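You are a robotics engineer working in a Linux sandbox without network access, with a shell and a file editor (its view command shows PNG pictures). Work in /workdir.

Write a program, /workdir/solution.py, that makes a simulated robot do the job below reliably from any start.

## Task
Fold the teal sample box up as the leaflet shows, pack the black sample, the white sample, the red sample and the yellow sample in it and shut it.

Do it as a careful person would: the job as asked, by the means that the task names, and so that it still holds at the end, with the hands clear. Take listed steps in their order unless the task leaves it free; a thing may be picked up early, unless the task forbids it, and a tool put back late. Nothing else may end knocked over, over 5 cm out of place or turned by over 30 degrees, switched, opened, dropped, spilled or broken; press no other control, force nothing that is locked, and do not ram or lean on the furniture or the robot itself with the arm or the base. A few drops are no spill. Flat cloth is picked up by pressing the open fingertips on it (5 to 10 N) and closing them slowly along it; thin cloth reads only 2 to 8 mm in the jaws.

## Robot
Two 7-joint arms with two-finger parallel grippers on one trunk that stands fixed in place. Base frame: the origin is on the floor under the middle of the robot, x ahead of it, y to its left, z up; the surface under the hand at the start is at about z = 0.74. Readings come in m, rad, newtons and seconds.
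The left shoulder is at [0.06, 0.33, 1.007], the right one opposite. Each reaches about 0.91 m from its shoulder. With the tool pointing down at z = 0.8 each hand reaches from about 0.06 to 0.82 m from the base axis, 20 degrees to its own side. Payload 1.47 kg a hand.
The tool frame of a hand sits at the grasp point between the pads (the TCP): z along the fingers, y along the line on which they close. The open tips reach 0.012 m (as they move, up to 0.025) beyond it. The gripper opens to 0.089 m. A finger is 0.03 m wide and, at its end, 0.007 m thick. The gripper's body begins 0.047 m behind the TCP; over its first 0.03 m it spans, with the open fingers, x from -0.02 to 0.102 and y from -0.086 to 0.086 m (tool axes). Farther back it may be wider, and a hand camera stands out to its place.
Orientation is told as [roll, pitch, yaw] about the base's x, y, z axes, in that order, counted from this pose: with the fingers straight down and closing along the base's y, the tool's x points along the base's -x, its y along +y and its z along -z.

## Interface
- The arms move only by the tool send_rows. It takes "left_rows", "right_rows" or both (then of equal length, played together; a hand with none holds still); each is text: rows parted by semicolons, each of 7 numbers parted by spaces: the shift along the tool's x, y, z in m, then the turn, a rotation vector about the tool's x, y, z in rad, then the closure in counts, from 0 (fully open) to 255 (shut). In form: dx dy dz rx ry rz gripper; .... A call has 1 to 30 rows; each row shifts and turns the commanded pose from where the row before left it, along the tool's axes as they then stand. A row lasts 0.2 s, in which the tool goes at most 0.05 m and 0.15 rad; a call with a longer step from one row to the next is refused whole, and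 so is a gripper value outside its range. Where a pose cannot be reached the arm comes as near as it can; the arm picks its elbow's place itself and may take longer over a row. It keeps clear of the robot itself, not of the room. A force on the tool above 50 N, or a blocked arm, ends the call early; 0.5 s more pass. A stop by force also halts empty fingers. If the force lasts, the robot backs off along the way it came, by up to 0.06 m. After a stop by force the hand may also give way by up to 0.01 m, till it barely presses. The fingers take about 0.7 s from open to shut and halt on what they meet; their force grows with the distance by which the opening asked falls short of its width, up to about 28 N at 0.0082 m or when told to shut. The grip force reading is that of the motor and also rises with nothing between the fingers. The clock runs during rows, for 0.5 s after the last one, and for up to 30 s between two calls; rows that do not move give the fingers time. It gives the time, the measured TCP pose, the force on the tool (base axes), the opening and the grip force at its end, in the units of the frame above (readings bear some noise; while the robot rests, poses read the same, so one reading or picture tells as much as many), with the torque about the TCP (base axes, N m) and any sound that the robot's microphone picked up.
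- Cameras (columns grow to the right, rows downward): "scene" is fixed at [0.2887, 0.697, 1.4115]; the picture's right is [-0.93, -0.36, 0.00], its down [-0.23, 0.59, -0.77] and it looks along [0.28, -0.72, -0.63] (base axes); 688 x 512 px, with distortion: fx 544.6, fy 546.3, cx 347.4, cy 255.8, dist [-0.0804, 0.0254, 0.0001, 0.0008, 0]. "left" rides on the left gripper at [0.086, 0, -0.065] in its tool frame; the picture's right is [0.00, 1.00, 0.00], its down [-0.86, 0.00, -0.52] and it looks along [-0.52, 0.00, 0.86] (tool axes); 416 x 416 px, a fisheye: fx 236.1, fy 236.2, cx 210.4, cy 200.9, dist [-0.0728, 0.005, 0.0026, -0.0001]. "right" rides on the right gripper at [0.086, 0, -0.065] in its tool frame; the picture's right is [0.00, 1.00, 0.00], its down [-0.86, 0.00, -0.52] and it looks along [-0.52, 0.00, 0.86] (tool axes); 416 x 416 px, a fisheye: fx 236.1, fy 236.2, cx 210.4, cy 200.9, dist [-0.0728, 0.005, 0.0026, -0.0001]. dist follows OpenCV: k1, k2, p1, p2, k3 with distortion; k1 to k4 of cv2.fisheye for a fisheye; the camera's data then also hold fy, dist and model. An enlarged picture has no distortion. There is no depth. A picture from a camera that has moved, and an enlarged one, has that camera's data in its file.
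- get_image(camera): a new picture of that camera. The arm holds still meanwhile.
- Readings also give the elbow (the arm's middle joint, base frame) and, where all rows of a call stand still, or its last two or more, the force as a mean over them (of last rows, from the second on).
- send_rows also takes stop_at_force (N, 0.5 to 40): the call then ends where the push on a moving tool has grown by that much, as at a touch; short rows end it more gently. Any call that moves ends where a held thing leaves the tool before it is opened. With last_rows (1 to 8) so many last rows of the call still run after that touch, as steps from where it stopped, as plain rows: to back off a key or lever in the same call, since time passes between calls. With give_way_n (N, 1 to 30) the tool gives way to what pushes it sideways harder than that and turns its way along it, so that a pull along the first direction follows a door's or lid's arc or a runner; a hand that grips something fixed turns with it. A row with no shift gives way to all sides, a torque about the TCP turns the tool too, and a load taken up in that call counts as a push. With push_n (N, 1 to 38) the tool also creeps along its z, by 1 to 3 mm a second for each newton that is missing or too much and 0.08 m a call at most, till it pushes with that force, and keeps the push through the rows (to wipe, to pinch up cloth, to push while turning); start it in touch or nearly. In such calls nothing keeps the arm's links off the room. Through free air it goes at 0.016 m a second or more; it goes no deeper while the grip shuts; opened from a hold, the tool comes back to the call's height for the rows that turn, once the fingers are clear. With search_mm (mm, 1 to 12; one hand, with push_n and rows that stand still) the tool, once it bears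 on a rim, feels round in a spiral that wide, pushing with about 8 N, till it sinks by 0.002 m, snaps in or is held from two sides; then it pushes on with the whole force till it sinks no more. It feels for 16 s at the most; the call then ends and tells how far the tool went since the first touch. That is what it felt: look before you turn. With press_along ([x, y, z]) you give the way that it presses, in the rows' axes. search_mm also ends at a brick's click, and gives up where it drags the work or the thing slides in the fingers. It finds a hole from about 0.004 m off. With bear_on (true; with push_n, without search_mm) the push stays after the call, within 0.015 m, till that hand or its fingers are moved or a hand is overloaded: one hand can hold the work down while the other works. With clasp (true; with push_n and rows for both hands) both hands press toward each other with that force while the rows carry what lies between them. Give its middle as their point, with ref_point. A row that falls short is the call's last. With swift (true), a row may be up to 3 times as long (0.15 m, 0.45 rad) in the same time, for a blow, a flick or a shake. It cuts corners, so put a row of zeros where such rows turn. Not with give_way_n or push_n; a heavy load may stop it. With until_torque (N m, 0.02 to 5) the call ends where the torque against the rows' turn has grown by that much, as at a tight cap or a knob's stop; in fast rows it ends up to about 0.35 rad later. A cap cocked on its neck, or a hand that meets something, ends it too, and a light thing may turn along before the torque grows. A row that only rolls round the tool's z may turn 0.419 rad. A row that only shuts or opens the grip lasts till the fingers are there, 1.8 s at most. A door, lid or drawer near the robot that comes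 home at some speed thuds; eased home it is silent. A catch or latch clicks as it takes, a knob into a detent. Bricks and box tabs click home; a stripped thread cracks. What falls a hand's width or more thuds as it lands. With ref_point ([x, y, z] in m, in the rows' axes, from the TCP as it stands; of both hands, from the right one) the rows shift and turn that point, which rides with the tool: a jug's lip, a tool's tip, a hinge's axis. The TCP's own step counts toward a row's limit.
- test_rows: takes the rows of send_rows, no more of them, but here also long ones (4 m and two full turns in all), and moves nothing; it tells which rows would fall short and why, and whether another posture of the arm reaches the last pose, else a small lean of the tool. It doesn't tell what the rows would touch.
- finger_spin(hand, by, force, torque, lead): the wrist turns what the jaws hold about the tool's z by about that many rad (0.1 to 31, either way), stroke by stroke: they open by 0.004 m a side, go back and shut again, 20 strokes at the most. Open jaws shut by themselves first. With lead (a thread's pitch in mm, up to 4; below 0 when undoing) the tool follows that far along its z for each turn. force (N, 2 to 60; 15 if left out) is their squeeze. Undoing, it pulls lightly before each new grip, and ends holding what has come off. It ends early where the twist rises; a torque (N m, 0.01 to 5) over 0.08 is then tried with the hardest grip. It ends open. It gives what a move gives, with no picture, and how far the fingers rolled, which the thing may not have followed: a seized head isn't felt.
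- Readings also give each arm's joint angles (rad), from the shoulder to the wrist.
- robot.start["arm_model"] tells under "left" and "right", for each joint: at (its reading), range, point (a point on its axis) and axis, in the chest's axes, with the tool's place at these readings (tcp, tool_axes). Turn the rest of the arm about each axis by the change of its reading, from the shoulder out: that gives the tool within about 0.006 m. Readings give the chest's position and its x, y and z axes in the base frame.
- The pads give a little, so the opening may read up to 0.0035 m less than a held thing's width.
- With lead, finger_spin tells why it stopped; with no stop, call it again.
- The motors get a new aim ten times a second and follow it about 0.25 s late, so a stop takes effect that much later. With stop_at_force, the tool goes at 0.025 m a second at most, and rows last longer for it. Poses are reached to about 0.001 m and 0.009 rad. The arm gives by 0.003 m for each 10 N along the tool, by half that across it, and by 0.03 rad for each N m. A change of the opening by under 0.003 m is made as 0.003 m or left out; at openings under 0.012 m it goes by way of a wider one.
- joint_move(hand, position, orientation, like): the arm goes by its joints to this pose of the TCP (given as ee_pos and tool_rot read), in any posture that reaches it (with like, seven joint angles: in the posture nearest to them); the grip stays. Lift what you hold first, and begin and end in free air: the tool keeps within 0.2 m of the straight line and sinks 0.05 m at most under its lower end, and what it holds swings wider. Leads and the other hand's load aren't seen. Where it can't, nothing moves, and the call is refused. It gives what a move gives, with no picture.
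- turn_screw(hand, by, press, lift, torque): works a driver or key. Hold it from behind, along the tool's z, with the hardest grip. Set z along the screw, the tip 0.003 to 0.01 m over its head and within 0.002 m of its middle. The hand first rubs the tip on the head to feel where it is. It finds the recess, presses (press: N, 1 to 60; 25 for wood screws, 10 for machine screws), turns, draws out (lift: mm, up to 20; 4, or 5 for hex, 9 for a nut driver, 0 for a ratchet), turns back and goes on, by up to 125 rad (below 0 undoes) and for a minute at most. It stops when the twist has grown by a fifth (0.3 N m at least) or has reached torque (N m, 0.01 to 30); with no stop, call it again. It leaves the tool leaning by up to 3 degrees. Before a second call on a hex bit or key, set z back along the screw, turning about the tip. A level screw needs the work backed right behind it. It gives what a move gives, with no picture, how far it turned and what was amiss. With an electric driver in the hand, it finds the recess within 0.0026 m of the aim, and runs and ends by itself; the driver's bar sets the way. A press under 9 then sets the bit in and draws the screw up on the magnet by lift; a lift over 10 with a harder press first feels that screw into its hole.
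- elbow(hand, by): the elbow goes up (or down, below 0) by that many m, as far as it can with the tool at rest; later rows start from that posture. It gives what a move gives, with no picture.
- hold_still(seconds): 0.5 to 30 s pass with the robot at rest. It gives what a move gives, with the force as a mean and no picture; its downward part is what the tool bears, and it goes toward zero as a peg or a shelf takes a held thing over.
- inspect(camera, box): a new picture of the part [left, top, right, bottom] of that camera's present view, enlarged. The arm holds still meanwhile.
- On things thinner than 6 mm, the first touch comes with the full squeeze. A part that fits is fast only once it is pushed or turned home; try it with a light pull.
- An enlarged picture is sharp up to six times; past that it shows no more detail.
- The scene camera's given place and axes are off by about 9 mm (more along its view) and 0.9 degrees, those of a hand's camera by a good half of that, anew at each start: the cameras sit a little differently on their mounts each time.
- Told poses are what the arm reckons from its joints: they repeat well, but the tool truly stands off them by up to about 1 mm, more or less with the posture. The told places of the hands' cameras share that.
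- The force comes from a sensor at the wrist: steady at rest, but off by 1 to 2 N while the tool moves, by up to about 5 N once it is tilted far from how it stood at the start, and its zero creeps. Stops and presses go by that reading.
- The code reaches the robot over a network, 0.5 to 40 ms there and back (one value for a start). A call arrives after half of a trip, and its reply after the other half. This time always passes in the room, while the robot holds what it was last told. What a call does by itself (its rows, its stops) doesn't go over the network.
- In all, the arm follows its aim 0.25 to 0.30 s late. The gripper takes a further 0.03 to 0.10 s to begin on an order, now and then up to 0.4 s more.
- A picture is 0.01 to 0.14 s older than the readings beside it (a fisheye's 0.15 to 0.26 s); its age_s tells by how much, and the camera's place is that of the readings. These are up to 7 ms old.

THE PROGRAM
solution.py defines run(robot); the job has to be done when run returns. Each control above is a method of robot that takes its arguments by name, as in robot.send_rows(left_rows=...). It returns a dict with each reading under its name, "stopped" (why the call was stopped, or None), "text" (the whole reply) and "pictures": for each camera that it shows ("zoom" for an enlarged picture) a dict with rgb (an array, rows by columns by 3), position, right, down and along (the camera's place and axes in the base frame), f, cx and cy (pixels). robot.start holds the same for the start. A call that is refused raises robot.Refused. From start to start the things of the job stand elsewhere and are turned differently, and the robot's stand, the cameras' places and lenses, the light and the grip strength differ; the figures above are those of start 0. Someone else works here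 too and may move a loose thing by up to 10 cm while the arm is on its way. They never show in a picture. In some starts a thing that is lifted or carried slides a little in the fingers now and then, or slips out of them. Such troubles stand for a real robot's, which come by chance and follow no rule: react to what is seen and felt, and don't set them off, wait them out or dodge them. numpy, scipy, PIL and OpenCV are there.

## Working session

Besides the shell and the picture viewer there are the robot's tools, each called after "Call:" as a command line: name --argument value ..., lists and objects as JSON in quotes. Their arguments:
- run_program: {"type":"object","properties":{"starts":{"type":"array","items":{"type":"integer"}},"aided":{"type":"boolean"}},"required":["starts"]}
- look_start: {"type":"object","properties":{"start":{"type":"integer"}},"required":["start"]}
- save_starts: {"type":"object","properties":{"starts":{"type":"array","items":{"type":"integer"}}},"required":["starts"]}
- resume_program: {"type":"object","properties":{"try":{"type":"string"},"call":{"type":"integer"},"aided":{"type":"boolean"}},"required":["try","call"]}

Start 0 reads:
time: 0.0
left_ee_pos: [0.4484, 0.1141, 1.0426]
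left_tool_rot: [0.0, 0.0, 0.0]
left_ft_force: [0.0, 0.0, 0.0]
left_torque: [0.0, 0.0, 0.0]
left_grip_width: 0.0889
left_grasp_force: 0.1
left_joint angles: [0.557, -0.117, -0.047, 1.953, -0.005, 1.306, -2.628]
left_elbow: [0.0762, 0.3229, 1.3039]
right_ee_pos: [0.4172, -0.2006, 1.0727]
right_tool_rot: [-0.002, -0.002, 0.002]
right_ft_force: [0.0, 0.0, 0.0]
right_torque: [0.0, 0.0, 0.0]
right_grip_width: 0.0889
right_grasp_force: 0.1
right_joint angles: [1.405, -0.545, -0.805, 2.058, -0.386, 1.487, -2.429]
right_elbow: [0.0782, -0.4551, 1.2769]
chest position: [0.0001, 0.0001, 1.007]
chest axes: [[1.0, 0.0004, 0.0], [-0.0004, 1.0, 0.0], [0.0, 0.0, 1.0]]
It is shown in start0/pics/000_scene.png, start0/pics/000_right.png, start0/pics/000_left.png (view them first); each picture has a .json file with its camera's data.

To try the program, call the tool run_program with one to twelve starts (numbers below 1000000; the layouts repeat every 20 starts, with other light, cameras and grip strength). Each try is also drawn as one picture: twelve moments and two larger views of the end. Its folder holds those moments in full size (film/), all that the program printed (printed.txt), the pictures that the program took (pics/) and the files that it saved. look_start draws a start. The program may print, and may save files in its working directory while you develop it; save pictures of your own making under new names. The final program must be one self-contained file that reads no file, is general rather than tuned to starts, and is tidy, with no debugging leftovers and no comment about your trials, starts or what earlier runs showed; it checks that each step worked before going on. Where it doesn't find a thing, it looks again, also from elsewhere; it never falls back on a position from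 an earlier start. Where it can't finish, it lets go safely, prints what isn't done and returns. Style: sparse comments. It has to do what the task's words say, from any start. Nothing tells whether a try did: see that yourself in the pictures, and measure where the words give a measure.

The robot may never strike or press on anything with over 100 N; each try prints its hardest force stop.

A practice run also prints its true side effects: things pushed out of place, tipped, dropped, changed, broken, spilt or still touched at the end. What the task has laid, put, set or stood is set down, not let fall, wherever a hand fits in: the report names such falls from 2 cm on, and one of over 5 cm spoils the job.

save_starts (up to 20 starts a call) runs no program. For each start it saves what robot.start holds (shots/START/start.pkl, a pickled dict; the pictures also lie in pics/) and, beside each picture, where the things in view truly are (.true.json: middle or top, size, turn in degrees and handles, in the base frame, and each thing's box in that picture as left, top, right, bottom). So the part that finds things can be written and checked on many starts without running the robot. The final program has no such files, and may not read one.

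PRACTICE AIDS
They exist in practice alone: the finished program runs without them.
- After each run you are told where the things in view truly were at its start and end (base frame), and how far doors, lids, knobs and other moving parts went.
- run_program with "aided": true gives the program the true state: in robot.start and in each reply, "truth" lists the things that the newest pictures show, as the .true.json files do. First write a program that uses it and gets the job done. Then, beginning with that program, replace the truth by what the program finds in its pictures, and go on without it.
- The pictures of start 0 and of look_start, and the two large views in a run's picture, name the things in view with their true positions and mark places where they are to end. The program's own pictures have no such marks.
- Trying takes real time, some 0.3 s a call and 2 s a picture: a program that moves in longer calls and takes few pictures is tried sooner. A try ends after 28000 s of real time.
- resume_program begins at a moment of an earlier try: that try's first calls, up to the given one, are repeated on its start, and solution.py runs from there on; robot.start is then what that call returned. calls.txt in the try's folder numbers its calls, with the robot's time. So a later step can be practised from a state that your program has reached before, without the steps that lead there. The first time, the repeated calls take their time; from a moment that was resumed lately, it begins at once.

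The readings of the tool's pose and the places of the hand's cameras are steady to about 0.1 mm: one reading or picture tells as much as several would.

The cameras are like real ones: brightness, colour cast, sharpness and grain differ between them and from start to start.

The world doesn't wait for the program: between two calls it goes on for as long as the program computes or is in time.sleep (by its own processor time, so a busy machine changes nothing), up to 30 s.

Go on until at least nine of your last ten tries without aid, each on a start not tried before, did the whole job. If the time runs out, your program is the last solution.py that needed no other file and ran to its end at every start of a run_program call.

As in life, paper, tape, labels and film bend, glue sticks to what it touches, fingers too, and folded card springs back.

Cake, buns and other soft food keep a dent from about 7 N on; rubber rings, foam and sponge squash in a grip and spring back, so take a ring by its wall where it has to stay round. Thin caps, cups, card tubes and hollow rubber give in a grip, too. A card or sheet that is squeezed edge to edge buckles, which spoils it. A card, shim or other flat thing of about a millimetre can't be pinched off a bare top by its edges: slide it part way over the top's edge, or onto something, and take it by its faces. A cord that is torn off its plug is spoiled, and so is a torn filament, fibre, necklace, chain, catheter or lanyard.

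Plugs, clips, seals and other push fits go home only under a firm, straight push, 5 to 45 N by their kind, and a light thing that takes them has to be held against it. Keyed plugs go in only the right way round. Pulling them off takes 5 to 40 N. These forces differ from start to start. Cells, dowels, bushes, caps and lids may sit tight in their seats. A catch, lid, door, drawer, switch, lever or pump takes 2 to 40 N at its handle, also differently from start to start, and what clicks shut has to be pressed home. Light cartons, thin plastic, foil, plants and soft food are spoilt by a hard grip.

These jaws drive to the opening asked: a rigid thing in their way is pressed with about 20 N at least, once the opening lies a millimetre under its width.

```bash
cd /workdir; ls -laR . | head -50; nproc; free -g; python3 -c "import numpy, scipy, cv2, PIL, sys; print(sys.version, numpy.__version__, scipy.__version__, cv2.__version__, PIL.__version__)"
```

```text
.:
total 16
drwxr-xr-x  4 agent agent 4096 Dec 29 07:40 .
drwxr-xr-x 22 root  root  4096 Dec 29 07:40 ..
drwxr-xr-x  2 agent agent 4096 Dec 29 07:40 pics
drwxr-xr-x  3 agent agent 4096 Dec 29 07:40 start0

./pics:
total 8
drwxr-xr-x 2 agent agent 4096 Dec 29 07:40 .
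drwxr-xr-x 4 agent agent 4096 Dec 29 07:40 ..

./start0:
total 12
drwxr-xr-x 3 agent agent 4096 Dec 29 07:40 .
drwxr-xr-x 4 agent agent 4096 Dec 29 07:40 ..
drwxr-xr-x 2 agent agent 4096 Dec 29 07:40 pics

./start0/pics:
total 1024
drwxr-xr-x 2 agent agent   4096 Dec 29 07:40 .
drwxr-xr-x 3 agent agent   4096 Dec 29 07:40 ..
-rw-r--r-- 1 agent agent    269 Jan  1  1970 000_left.json
-rw-r--r-- 1 agent agent 271478 Jan  1  1970 000_left.png
-rw-r--r-- 1 agent agent    272 Jan  1  1970 000_right.json
-rw-r--r-- 1 agent agent 275421 Jan  1  1970 000_right.png
-rw-r--r-- 1 agent agent    275 Jan  1  1970 000_scene.json
-rw-r--r-- 1 agent agent 471428 Jan  1  1970 000_scene.png
2
               total        used        free      shared  buff/cache   available
Mem:               3           0           3           0           0           3
Swap:              0           0           0
3.13.15 (main, Aug  5 2026, 12:25:43) [GCC 15.3.0] 2.3.5 1.16.1 4.12.0 12.3.0
```

View /workdir/start0/pics/000_scene.png

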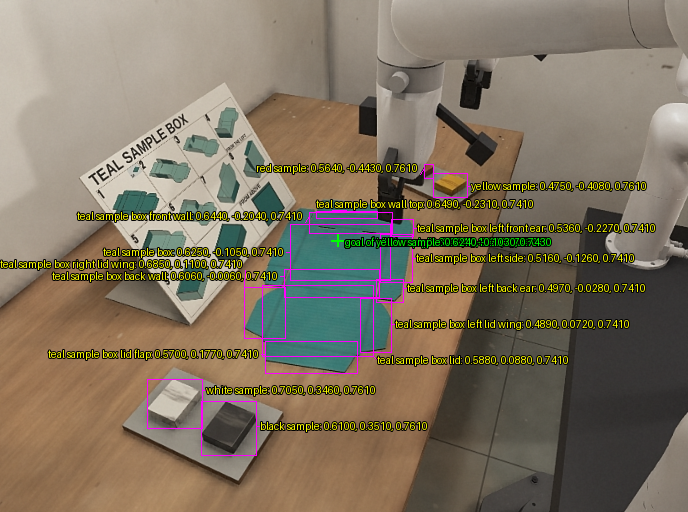

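View /workdir/start0/pics/000_left.png

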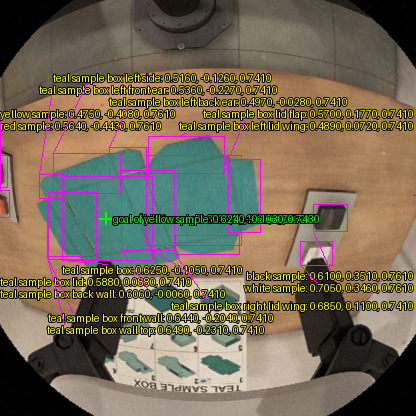

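View /workdir/start0/pics/000_right.png

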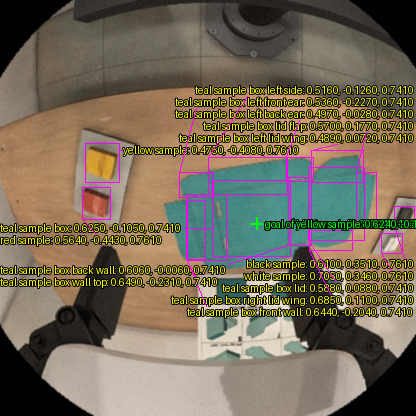

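Call:
save_starts --starts '[0,1,2,3,4,5,6,7,8,9,10,11,12,13,14,15,16,17,18,19]'

```text
shots/0: start.pkl, pics/000_scene.true.json, pics/000_right.true.json, pics/000_left.true.json
shots/1: start.pkl, pics/000_scene.true.json, pics/000_right.true.json, pics/000_left.true.json
shots/2: start.pkl, pics/000_scene.true.json, pics/000_right.true.json, pics/000_left.true.json
shots/3: start.pkl, pics/000_scene.true.json, pics/000_right.true.json, pics/000_left.true.json
shots/4: start.pkl, pics/000_scene.true.json, pics/000_right.true.json, pics/000_left.true.json
shots/5: start.pkl, pics/000_scene.true.json, pics/000_right.true.json, pics/000_left.true.json
shots/6: start.pkl, pics/000_scene.true.json, pics/000_right.true.json, pics/000_left.true.json
shots/7: start.pkl, pics/000_scene.true.json, pics/000_right.true.json, pics/000_left.true.json
shots/8: start.pkl, pics/000_scene.true.json, pics/000_right.true.json, pics/000_left.true.json
shots/9: start.pkl, pics/000_scene.true.json, pics/000_right.true.json, pics/000_left.true.json
shots/10: start.pkl, pics/000_scene.true.json, pics/000_right.true.json, pics/000_left.true.json
shots/11: start.pkl, pics/000_scene.true.json, pics/000_right.true.json, pics/000_left.true.json
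shots/12: start.pkl, pics/000_scene.true.json, pics/000_right.true.json, pics/000_left.true.json
shots/13: start.pkl, pics/000_scene.true.json, pics/000_right.true.json, pics/000_left.true.json
shots/14: start.pkl, pics/000_scene.true.json, pics/000_right.true.json, pics/000_left.true.json
shots/15: start.pkl, pics/000_scene.true.json, pics/000_right.true.json, pics/000_left.true.json
shots/16: start.pkl, pics/000_scene.true.json, pics/000_right.true.json, pics/000_left.true.json
shots/17: start.pkl, pics/000_scene.true.json, pics/000_right.true.json, pics/000_left.true.json
shots/18: start.pkl, pics/000_scene.true.json, pics/000_right.true.json, pics/000_left.true.json
shots/19: start.pkl, pics/000_scene.true.json, pics/000_right.true.json, pics/000_left.true.json
```

```bash
cd /workdir; cat start0/pics/*.json; ls -R shots | head -40
```

```text
{"position": [0.3632, 0.1135, 1.1065], "right": [-0.0012, 1.0, 0.0002], "down": [0.8554, 0.001, 0.5179], "along": [0.5179, 0.0008, -0.8554], "f": 236.1, "cx": 210.4, "cy": 200.9, "fy": 236.2, "dist": [-0.0728, 0.005, 0.0026, -0.0001], "model": "fisheye", "age_s": 0.23}{"position": [0.3306, -0.2002, 1.1386], "right": [-0.0018, 1.0, -0.0013], "down": [0.8548, 0.0021, 0.519], "along": [0.519, -0.0003, -0.8548], "f": 236.1, "cx": 210.4, "cy": 200.9, "fy": 236.2, "dist": [-0.0728, 0.005, 0.0026, -0.0001], "model": "fisheye", "age_s": 0.216}{"position": [0.2887, 0.697, 1.4115], "right": [-0.9312, -0.3645, 0.0], "down": [-0.2304, 0.5888, -0.7748], "along": [0.2824, -0.7215, -0.6322], "f": 544.6, "cx": 347.4, "cy": 255.8, "fy": 546.3, "dist": [-0.0804, 0.0254, 0.0001, 0.0008, 0], "model": "radial", "age_s": 0.02}shots:
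0
1
10
11
12
13
14
15
16
17
18
19
2
3
4
5
6
7
8
9

shots/0:
pics
start.pkl

shots/0/pics:
000_left.json
000_left.png
000_left.true.json
000_right.json
000_right.png
000_right.true.json
000_scene.json
000_scene.png
000_scene.true.json

shots/1:
pics
start.pkl
```

```bash
cd /workdir; python3 -c "
import json
for c in ['scene','left','right']:
    d=json.load(open(f'shots/0/pics/000_{c}.true.json'))
    print(c)
    for t in (d if isinstance(d,list) else d.items()): print('  ',t)
"
python3 -c "
import pickle
d=pickle.load(open('/workdir/shots/0/start.pkl','rb'))
for k,v in d.items():
    if k=='pictures':
        for c,p in v.items(): print(c,{a:(b if a!='rgb' else b.shape) for a,b in p.items()})
    else: print(k,':',v)
"
```

```text
scene
   ('time_s', 0.0)
   ('things', [{'name': 'teal sample box', 'centre': [0.625, -0.105, 0.741], 'size': [0.173, 0.153, 0.003], 'yaw': 11.0, 'tilt': 0, 'foot_top_z': [0.74, 0.743], 'box': [290, 224, 390, 280]}, {'name': 'black sample', 'centre': [0.61, 0.351, 0.761], 'size': [0.06, 0.05, 0.018], 'yaw': -93.0, 'tilt': 0, 'foot_top_z': [0.752, 0.77], 'box': [201, 401, 256, 455]}, {'name': 'teal sample box inside', 'top': [0.624, -0.103, 0.743], 'size': [0.146, 0.116], 'yaw': 11.0}, {'name': 'white sample', 'centre': [0.705, 0.346, 0.761], 'size': [0.06, 0.05, 0.018], 'yaw': -93.0, 'tilt': 0, 'foot_top_z': [0.752, 0.77], 'box': [147, 379, 202, 428]}, {'name': 'red sample', 'centre': [0.564, -0.443, 0.761], 'size': [0.06, 0.05, 0.018], 'yaw': 68.0, 'tilt': 0, 'foot_top_z': [0.752, 0.77], 'box': [424, 164, 433, 178]}, {'name': 'yellow sample', 'centre': [0.475, -0.408, 0.761], 'size': [0.06, 0.05, 0.018], 'yaw': 68.0, 'tilt': 0, 'foot_top_z': [0.752, 0.77], 'box': [433, 173, 467, 197]}, {'name': 'teal sample box left lid wing', 'centre': [0.489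, 0.072, 0.741], 'handles': [[0.473, 0.08, 0.741]], 'moves': 'turns', 'axis': [-0.19, 0.98, 0.0], 'pivot': [0.507, 0.072, 0.741], 'now': 0.0, 'shut_open': [90.0, 0.0], 'box': [360, 298, 391, 352]}, {'name': 'teal sample box lid flap', 'centre': [0.57, 0.177, 0.741], 'handles': [[0.568, 0.189, 0.741]], 'moves': 'turns', 'axis': [0.98, 0.19, 0.0], 'pivot': [0.574, 0.158, 0.741], 'now': 0.0, 'shut_open': [90.0, 0.0], 'box': [265, 341, 357, 373]}, {'name': 'teal sample box lid', 'centre': [0.588, 0.088, 0.741], 'moves': 'turns', 'axis': [0.98, 0.19, 0.0], 'pivot': [0.601, 0.017, 0.741], 'now': 0.0, 'shut_open': [90.0, 0.0], 'box': [262, 285, 373, 356]}, {'name': 'teal sample box left back ear', 'centre': [0.497, -0.028, 0.741], 'handles': [[0.503, -0.006, 0.741]], 'moves': 'turns', 'axis': [0.98, 0.19, 0.0], 'pivot': [0.502, -0.054, 0.741], 'now': 0.0, 'shut_open': [90.0, 0.0], 'box': [376, 279, 403, 302]}, {'name': 'teal sample box left front ear', 'centre': [0.536, -0.227, 0.741], 'handles': [[0.55, -0.247, 0.741]], 'moves': 'turns', 'axis': [-0.98, -0.19, 0.0], 'pivot': [0.529, -0.198, 0.741], 'now': -0.0, 'shut_open': [90.0, 0.0], 'box': [391, 219, 413, 236]}, {'name': 'teal sample box left side', 'centre': [0.516, -0.126, 0.741], 'moves': 'turns', 'axis': [-0.19, 0.98, 0.0], 'pivot': [0.54, -0.121, 0.741], 'now': 0.0, 'shut_open': [90.0, 0.0], 'box': [380, 234, 412, 282]}, {'name': 'teal sample box back wall', 'centre': [0.606, -0.006, 0.741], 'moves': 'turns', 'axis': [0.98, 0.19, 0.0], 'pivot': [0.61, -0.03, 0.741], 'now': -0.0, 'shut_open': [90.0, 0.0], 'box': [284, 269, 379, 297]}, {'name': 'teal sample box right lid wing', 'centre': [0.685, 0.11, 0.741], 'handles': [[0.697, 0.123, 0.741]], 'moves': 'turns', 'axis': [0.19, -0.98, 0.0], 'pivot': [0.668, 0.103, 0.741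], 'now': 0.0, 'shut_open': [90.0, 0.0], 'box': [244, 287, 285, 338]}, {'name': 'teal sample box front wall', 'centre': [0.644, -0.204, 0.741], 'moves': 'turns', 'axis': [-0.98, -0.19, 0.0], 'pivot': [0.639, -0.18, 0.741], 'now': -0.0, 'shut_open': [90.0, 0.0], 'box': [309, 212, 392, 233]}, {'name': 'teal sample box wall top', 'centre': [0.649, -0.231, 0.741], 'moves': 'turns', 'axis': [-0.98, -0.19, 0.0], 'pivot': [0.648, -0.227, 0.741], 'now': -0.0, 'shut_open': [90.0, 0.0], 'box': [316, 211, 377, 218]}])
left
   ('time_s', 0.0)
   ('things', [{'name': 'teal sample box', 'centre': [0.625, -0.105, 0.741], 'size': [0.173, 0.153, 0.003], 'yaw': 11.0, 'tilt': 0, 'foot_top_z': [0.74, 0.743], 'box': [62, 176, 152, 260]}, {'name': 'black sample', 'centre': [0.61, 0.351, 0.761], 'size': [0.06, 0.05, 0.018], 'yaw': -93.0, 'tilt': 0, 'foot_top_z': [0.752, 0.77], 'box': [313, 204, 347, 231]}, {'name': 'teal sample box inside', 'top': [0.624, -0.103, 0.743], 'size': [0.146, 0.116], 'yaw': 11.0}, {'name': 'white sample', 'centre': [0.705, 0.346, 0.761], 'size': [0.06, 0.05, 0.018], 'yaw': -93.0, 'tilt': 0, 'foot_top_z': [0.752, 0.77], 'box': [300, 241, 332, 265]}, {'name': 'red sample', 'centre': [0.564, -0.443, 0.761], 'size': [0.06, 0.05, 0.018], 'yaw': 68.0, 'tilt': 0, 'foot_top_z': [0.752, 0.77], 'box': [-9, 190, 9, 217]}, {'name': 'yellow sample', 'centre': [0.475, -0.408, 0.761], 'size': [0.06, 0.05, 0.018], 'yaw': 68.0, 'tilt': 0, 'foot_top_z': [0.752, 0.77], 'box': [-15, 155, 7, 187]}, {'name': 'teal sample box left lid wing', 'centre': [0.489, 0.072, 0.741], 'handles': [[0.473, 0.08, 0.741]], 'moves': 'turns', 'axis': [-0.19, 0.98, 0.0], 'pivot': [0.507, 0.072, 0.741], 'now': 0.0, 'shut_open': [90.0, 0.0], 'box': [148, 136, 224, 173]}, {'name': 'teal sample box lid flap',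 'centre': [0.57, 0.177, 0.741], 'handles': [[0.568, 0.189, 0.741]], 'moves': 'turns', 'axis': [0.98, 0.19, 0.0], 'pivot': [0.574, 0.158, 0.741], 'now': 0.0, 'shut_open': [90.0, 0.0], 'box': [228, 159, 260, 232]}, {'name': 'teal sample box lid', 'centre': [0.588, 0.088, 0.741], 'moves': 'turns', 'axis': [0.98, 0.19, 0.0], 'pivot': [0.601, 0.017, 0.741], 'now': 0.0, 'shut_open': [90.0, 0.0], 'box': [146, 155, 241, 245]}, {'name': 'teal sample box left back ear', 'centre': [0.497, -0.028, 0.741], 'handles': [[0.503, -0.006, 0.741]], 'moves': 'turns', 'axis': [0.98, 0.19, 0.0], 'pivot': [0.502, -0.054, 0.741], 'now': 0.0, 'shut_open': [90.0, 0.0], 'box': [109, 147, 146, 176]}, {'name': 'teal sample box left front ear', 'centre': [0.536, -0.227, 0.741], 'handles': [[0.55, -0.247, 0.741]], 'moves': 'turns', 'axis': [-0.98, -0.19, 0.0], 'pivot': [0.529, -0.198, 0.741], 'now': -0.0, 'shut_open': [90.0, 0.0], 'box': [39, 174, 63, 198]}, {'name': 'teal sample box left side', 'centre': [0.516, -0.126, 0.741], 'moves': 'turns', 'axis': [-0.19, 0.98, 0.0], 'pivot': [0.54, -0.121, 0.741], 'now': 0.0, 'shut_open': [90.0, 0.0], 'box': [53, 153, 120, 193]}, {'name': 'teal sample box back wall', 'centre': [0.606, -0.006, 0.741], 'moves': 'turns', 'axis': [0.98, 0.19, 0.0], 'pivot': [0.61, -0.03, 0.741], 'now': -0.0, 'shut_open': [90.0, 0.0], 'box': [121, 170, 174, 250]}, {'name': 'teal sample box right lid wing', 'centre': [0.685, 0.11, 0.741], 'handles': [[0.697, 0.123, 0.741]], 'moves': 'turns', 'axis': [0.19, -0.98, 0.0], 'pivot': [0.668, 0.103, 0.741], 'now': 0.0, 'shut_open': [90.0, 0.0], 'box': [175, 235, 239, 254]}, {'name': 'teal sample box front wall', 'centre': [0.644, -0.204, 0.741], 'moves': 'turns', 'axis': [-0.98, -0.19, 0.0], 'pivot': [0.639, -0.18, 0.741], 'now': -0.0, 'shut_open':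 [90.0, 0.0], 'box': [48, 192, 96, 259]}, {'name': 'teal sample box wall top', 'centre': [0.649, -0.231, 0.741], 'moves': 'turns', 'axis': [-0.98, -0.19, 0.0], 'pivot': [0.648, -0.227, 0.741], 'now': -0.0, 'shut_open': [90.0, 0.0], 'box': [47, 199, 81, 256]}])
right
   ('time_s', 0.0)
   ('things', [{'name': 'teal sample box', 'centre': [0.625, -0.105, 0.741], 'size': [0.173, 0.153, 0.003], 'yaw': 11.0, 'tilt': 0, 'foot_top_z': [0.74, 0.743], 'box': [212, 180, 290, 256]}, {'name': 'black sample', 'centre': [0.61, 0.351, 0.761], 'size': [0.06, 0.05, 0.018], 'yaw': -93.0, 'tilt': 0, 'foot_top_z': [0.752, 0.77], 'box': [394, 206, 414, 226]}, {'name': 'teal sample box inside', 'top': [0.624, -0.103, 0.743], 'size': [0.146, 0.116], 'yaw': 11.0}, {'name': 'white sample', 'centre': [0.705, 0.346, 0.761], 'size': [0.06, 0.05, 0.018], 'yaw': -93.0, 'tilt': 0, 'foot_top_z': [0.752, 0.77], 'box': [381, 233, 402, 253]}, {'name': 'red sample', 'centre': [0.564, -0.443, 0.761], 'size': [0.06, 0.05, 0.018], 'yaw': 68.0, 'tilt': 0, 'foot_top_z': [0.752, 0.77], 'box': [82, 187, 110, 219]}, {'name': 'yellow sample', 'centre': [0.475, -0.408, 0.761], 'size': [0.06, 0.05, 0.018], 'yaw': 68.0, 'tilt': 0, 'foot_top_z': [0.752, 0.77], 'box': [85, 143, 119, 182]}, {'name': 'teal sample box left lid wing', 'centre': [0.489, 0.072, 0.741], 'handles': [[0.473, 0.08, 0.741]], 'moves': 'turns', 'axis': [-0.19, 0.98, 0.0], 'pivot': [0.507, 0.072, 0.741], 'now': 0.0, 'shut_open': [90.0, 0.0], 'box': [311, 150, 363, 182]}, {'name': 'teal sample box lid flap', 'centre': [0.57, 0.177, 0.741], 'handles': [[0.568, 0.189, 0.741]], 'moves': 'turns', 'axis': [0.98, 0.19, 0.0], 'pivot': [0.574, 0.158, 0.741], 'now': 0.0, 'shut_open': [90.0, 0.0], 'box': [356, 172, 376, 227]}, {'name': 'teal sample box lid', 'centre':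 [0.588, 0.088, 0.741], 'moves': 'turns', 'axis': [0.98, 0.19, 0.0], 'pivot': [0.601, 0.017, 0.741], 'now': 0.0, 'shut_open': [90.0, 0.0], 'box': [308, 167, 364, 240]}, {'name': 'teal sample box left back ear', 'centre': [0.497, -0.028, 0.741], 'handles': [[0.503, -0.006, 0.741]], 'moves': 'turns', 'axis': [0.98, 0.19, 0.0], 'pivot': [0.502, -0.054, 0.741], 'now': 0.0, 'shut_open': [90.0, 0.0], 'box': [286, 157, 313, 181]}, {'name': 'teal sample box left front ear', 'centre': [0.536, -0.227, 0.741], 'handles': [[0.55, -0.247, 0.741]], 'moves': 'turns', 'axis': [-0.98, -0.19, 0.0], 'pivot': [0.529, -0.198, 0.741], 'now': -0.0, 'shut_open': [90.0, 0.0], 'box': [179, 172, 213, 197]}, {'name': 'teal sample box left side', 'centre': [0.516, -0.126, 0.741], 'moves': 'turns', 'axis': [-0.19, 0.98, 0.0], 'pivot': [0.54, -0.121, 0.741], 'now': 0.0, 'shut_open': [90.0, 0.0], 'box': [208, 157, 287, 194]}, {'name': 'teal sample box back wall', 'centre': [0.606, -0.006, 0.741], 'moves': 'turns', 'axis': [0.98, 0.19, 0.0], 'pivot': [0.61, -0.03, 0.741], 'now': -0.0, 'shut_open': [90.0, 0.0], 'box': [288, 177, 311, 245]}, {'name': 'teal sample box right lid wing', 'centre': [0.685, 0.11, 0.741], 'handles': [[0.697, 0.123, 0.741]], 'moves': 'turns', 'axis': [0.19, -0.98, 0.0], 'pivot': [0.668, 0.103, 0.741], 'now': 0.0, 'shut_open': [90.0, 0.0], 'box': [309, 230, 352, 250]}, {'name': 'teal sample box front wall', 'centre': [0.644, -0.204, 0.741], 'moves': 'turns', 'axis': [-0.98, -0.19, 0.0], 'pivot': [0.639, -0.18, 0.741], 'now': -0.0, 'shut_open': [90.0, 0.0], 'box': [187, 194, 226, 260]}, {'name': 'teal sample box wall top', 'centre': [0.649, -0.231, 0.741], 'moves': 'turns', 'axis': [-0.98, -0.19, 0.0], 'pivot': [0.648, -0.227, 0.741], 'now': -0.0, 'shut_open': [90.0, 0.0], 'box': [186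, 200, 205, 259]}])
stopped : None
text : time: 0.0
left_ee_pos: [0.4484, 0.1141, 1.0426]
left_tool_rot: [0.0, 0.0, 0.0]
left_ft_force: [0.0, 0.0, 0.0]
left_torque: [0.0, 0.0, 0.0]
left_grip_width: 0.0889
left_grasp_force: 0.1
left_joint angles: [0.557, -0.117, -0.047, 1.953, -0.005, 1.306, -2.628]
left_elbow: [0.0762, 0.3229, 1.3039]
right_ee_pos: [0.4172, -0.2006, 1.0727]
right_tool_rot: [-0.002, -0.002, 0.002]
right_ft_force: [0.0, 0.0, 0.0]
right_torque: [0.0, 0.0, 0.0]
right_grip_width: 0.0889
right_grasp_force: 0.1
right_joint angles: [1.405, -0.545, -0.805, 2.058, -0.386, 1.487, -2.429]
right_elbow: [0.0782, -0.4551, 1.2769]
chest position: [0.0001, 0.0001, 1.007]
chest axes: [[1.0, 0.0004, 0.0], [-0.0004, 1.0, 0.0], [0.0, 0.0, 1.0]]
time : 0.0
left_ee_pos : [0.4484, 0.1141, 1.0426]
left_tool_rot : [0.0, 0.0, 0.0]
left_ft_force : [0.0, 0.0, 0.0]
left_torque : [0.0, 0.0, 0.0]
left_grip_width : 0.0889
left_grasp_force : 0.1
left_joint angles : [0.557, -0.117, -0.047, 1.953, -0.005, 1.306, -2.628]
left_elbow : [0.0762, 0.3229, 1.3039]
right_ee_pos : [0.4172, -0.2006, 1.0727]
right_tool_rot : [-0.002, -0.002, 0.002]
right_ft_force : [0.0, 0.0, 0.0]
right_torque : [0.0, 0.0, 0.0]
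right_grip_width : 0.0889
right_grasp_force : 0.1
right_joint angles : [1.405, -0.545, -0.805, 2.058, -0.386, 1.487, -2.429]
right_elbow : [0.0782, -0.4551, 1.2769]
chest position : [0.0001, 0.0001, 1.007]
chest axes : [[1.0, 0.0004, 0.0], [-0.0004, 1.0, 0.0], [0.0, 0.0, 1.0]]
scene {'position': array([0.2887, 0.697 , 1.4115]), 'right': array([-0.9312, -0.3645,  0.    ]), 'down': array([-0.2304,  0.5888, -0.7748]), 'along': array([ 0.2824, -0.7215, -0.6322]), 'f': 544.6, 'cx': 347.4, 'cy': 255.8, 'fy': 546.3, 'dist': array([-0.0804,  0.0254,  0.0001,  0.0008,  0.    ]), 'model': 'radial', 'age_s': 0.02, 'rgb': (512, 688, 3)}
right {'position': array([ 0.3306, -0.2002,  1.1386]), 'right': array([-0.0018,  1.    , -0.0013]), 'down': array([0.8548, 0.0021, 0.519 ]), 'along': array([ 5.190e-01, -3.000e-04, -8.548e-01]), 'f': 236.1, 'cx': 210.4, 'cy': 200.9, 'fy': 236.2, 'dist': array([-0.0728,  0.005 ,  0.0026, -0.0001]), 'model': 'fisheye', 'age_s': 0.216, 'rgb': (416, 416, 3)}
left {'position': array([0.3632, 0.1135, 1.1065]), 'right': array([-1.2e-03,  1.0e+00,  2.0e-04]), 'down': array([0.8554, 0.001 , 0.5179]), 'along': array([ 5.179e-01,  8.000e-04, -8.554e-01]), 'f': 236.1, 'cx': 210.4, 'cy': 200.9, 'fy': 236.2, 'dist': array([-0.0728,  0.005 ,  0.0026, -0.0001]), 'model': 'fisheye', 'age_s': 0.23, 'rgb': (416, 416, 3)}
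arm_model : {'left': {'at': [0.55728, -0.11764, -0.04695, 1.95302, -0.00559, 1.30638, -2.62899], 'range': [[-3.05433, 3.05433], [-2.02458, 2.05949], [-3.05433, 3.05433], [-0.05236, 3.15905], [-3.05433, 3.05433], [-1.65806, 3.10669], [-3.05433, 3.05433]], 'point': [[0.06, 0.33, 0.0], [0.06, 0.33, 0.0], [0.0308, 0.3482, 0.291], [0.0763, 0.3227, 0.2971], [0.3823, 0.1511, 0.2823], [0.3823, 0.1511, 0.2823], [0.4486, 0.1139, 0.1853]], 'axis': [[0.0, 0.0, -1.0], [0.529, 0.8487, 0.0], [0.0996, -0.0621, -0.9931], [0.4889, 0.8723, -0.0055], [-0.8413, 0.4731, 0.2616], [0.4902, 0.8716, -0.0001], [0.0002, 0.0, 1.0]], 'slides': [False, False, False, False, False, False, False], 'tcp': [0.4485, 0.1139, 0.0355], 'tool_axes': [[-1.0, -0.0003, 0.0002], [-0.0003, 1.0, 0.0], [-0.0002, 0.0, -1.0]]}, 'right': {'at': [1.40464, -0.54384, -0.8039, 2.05844, -0.38537, 1.48702, -2.4302], 'range': [[-3.05433, 3.05433], [-2.02458, 2.05949], [-3.05433, 3.05433], [-0.05236, 3.15905], [-3.05433, 3.05433], [-1.65806, 3.10669], [-3.05433, 3.05433]], 'point': [[0.06, -0.33, 0.0], [0.06, -0.33, 0.0], [0.0349, -0.4795, 0.2507], [0.0774, -0.455, 0.2696], [0.3592, -0.25, 0.3125], [0.3592, -0.25, 0.3125], [0.4168, -0.2005, 0.2155]], 'axis': [[0.0, 0.0, 1.0], [-0.9862, 0.1653, 0.0], [-0.0855, -0.5103, 0.8557], [-0.5824, 0.7225, 0.3726], [0.7542, 0.6512, -0.0838], [-0.6537, 0.7568, -0.0021], [0.0013, -0.0017, -1.0]], 'slides': [False, False, False, False, False, False, False], 'tcp': [0.417, -0.2007, 0.0657], 'tool_axes': [[-1.0, -0.001, -0.0013], [-0.001, 1.0, -0.0017], [0.0013, -0.0017, -1.0]]}}
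```

```bash
cd /workdir; mkdir -p v; python3 -c "
from PIL import Image
for k in range(2):
    W=Image.new('RGB',(688*3,512*4))
    for i in range(10):
        W.paste(Image.open(f'shots/{k*10+i}/pics/000_scene.png'),(688*(i%3),512*(i//3)))
    W.save(f'v/all{k}.png')
"
```

```text
(no output)
```

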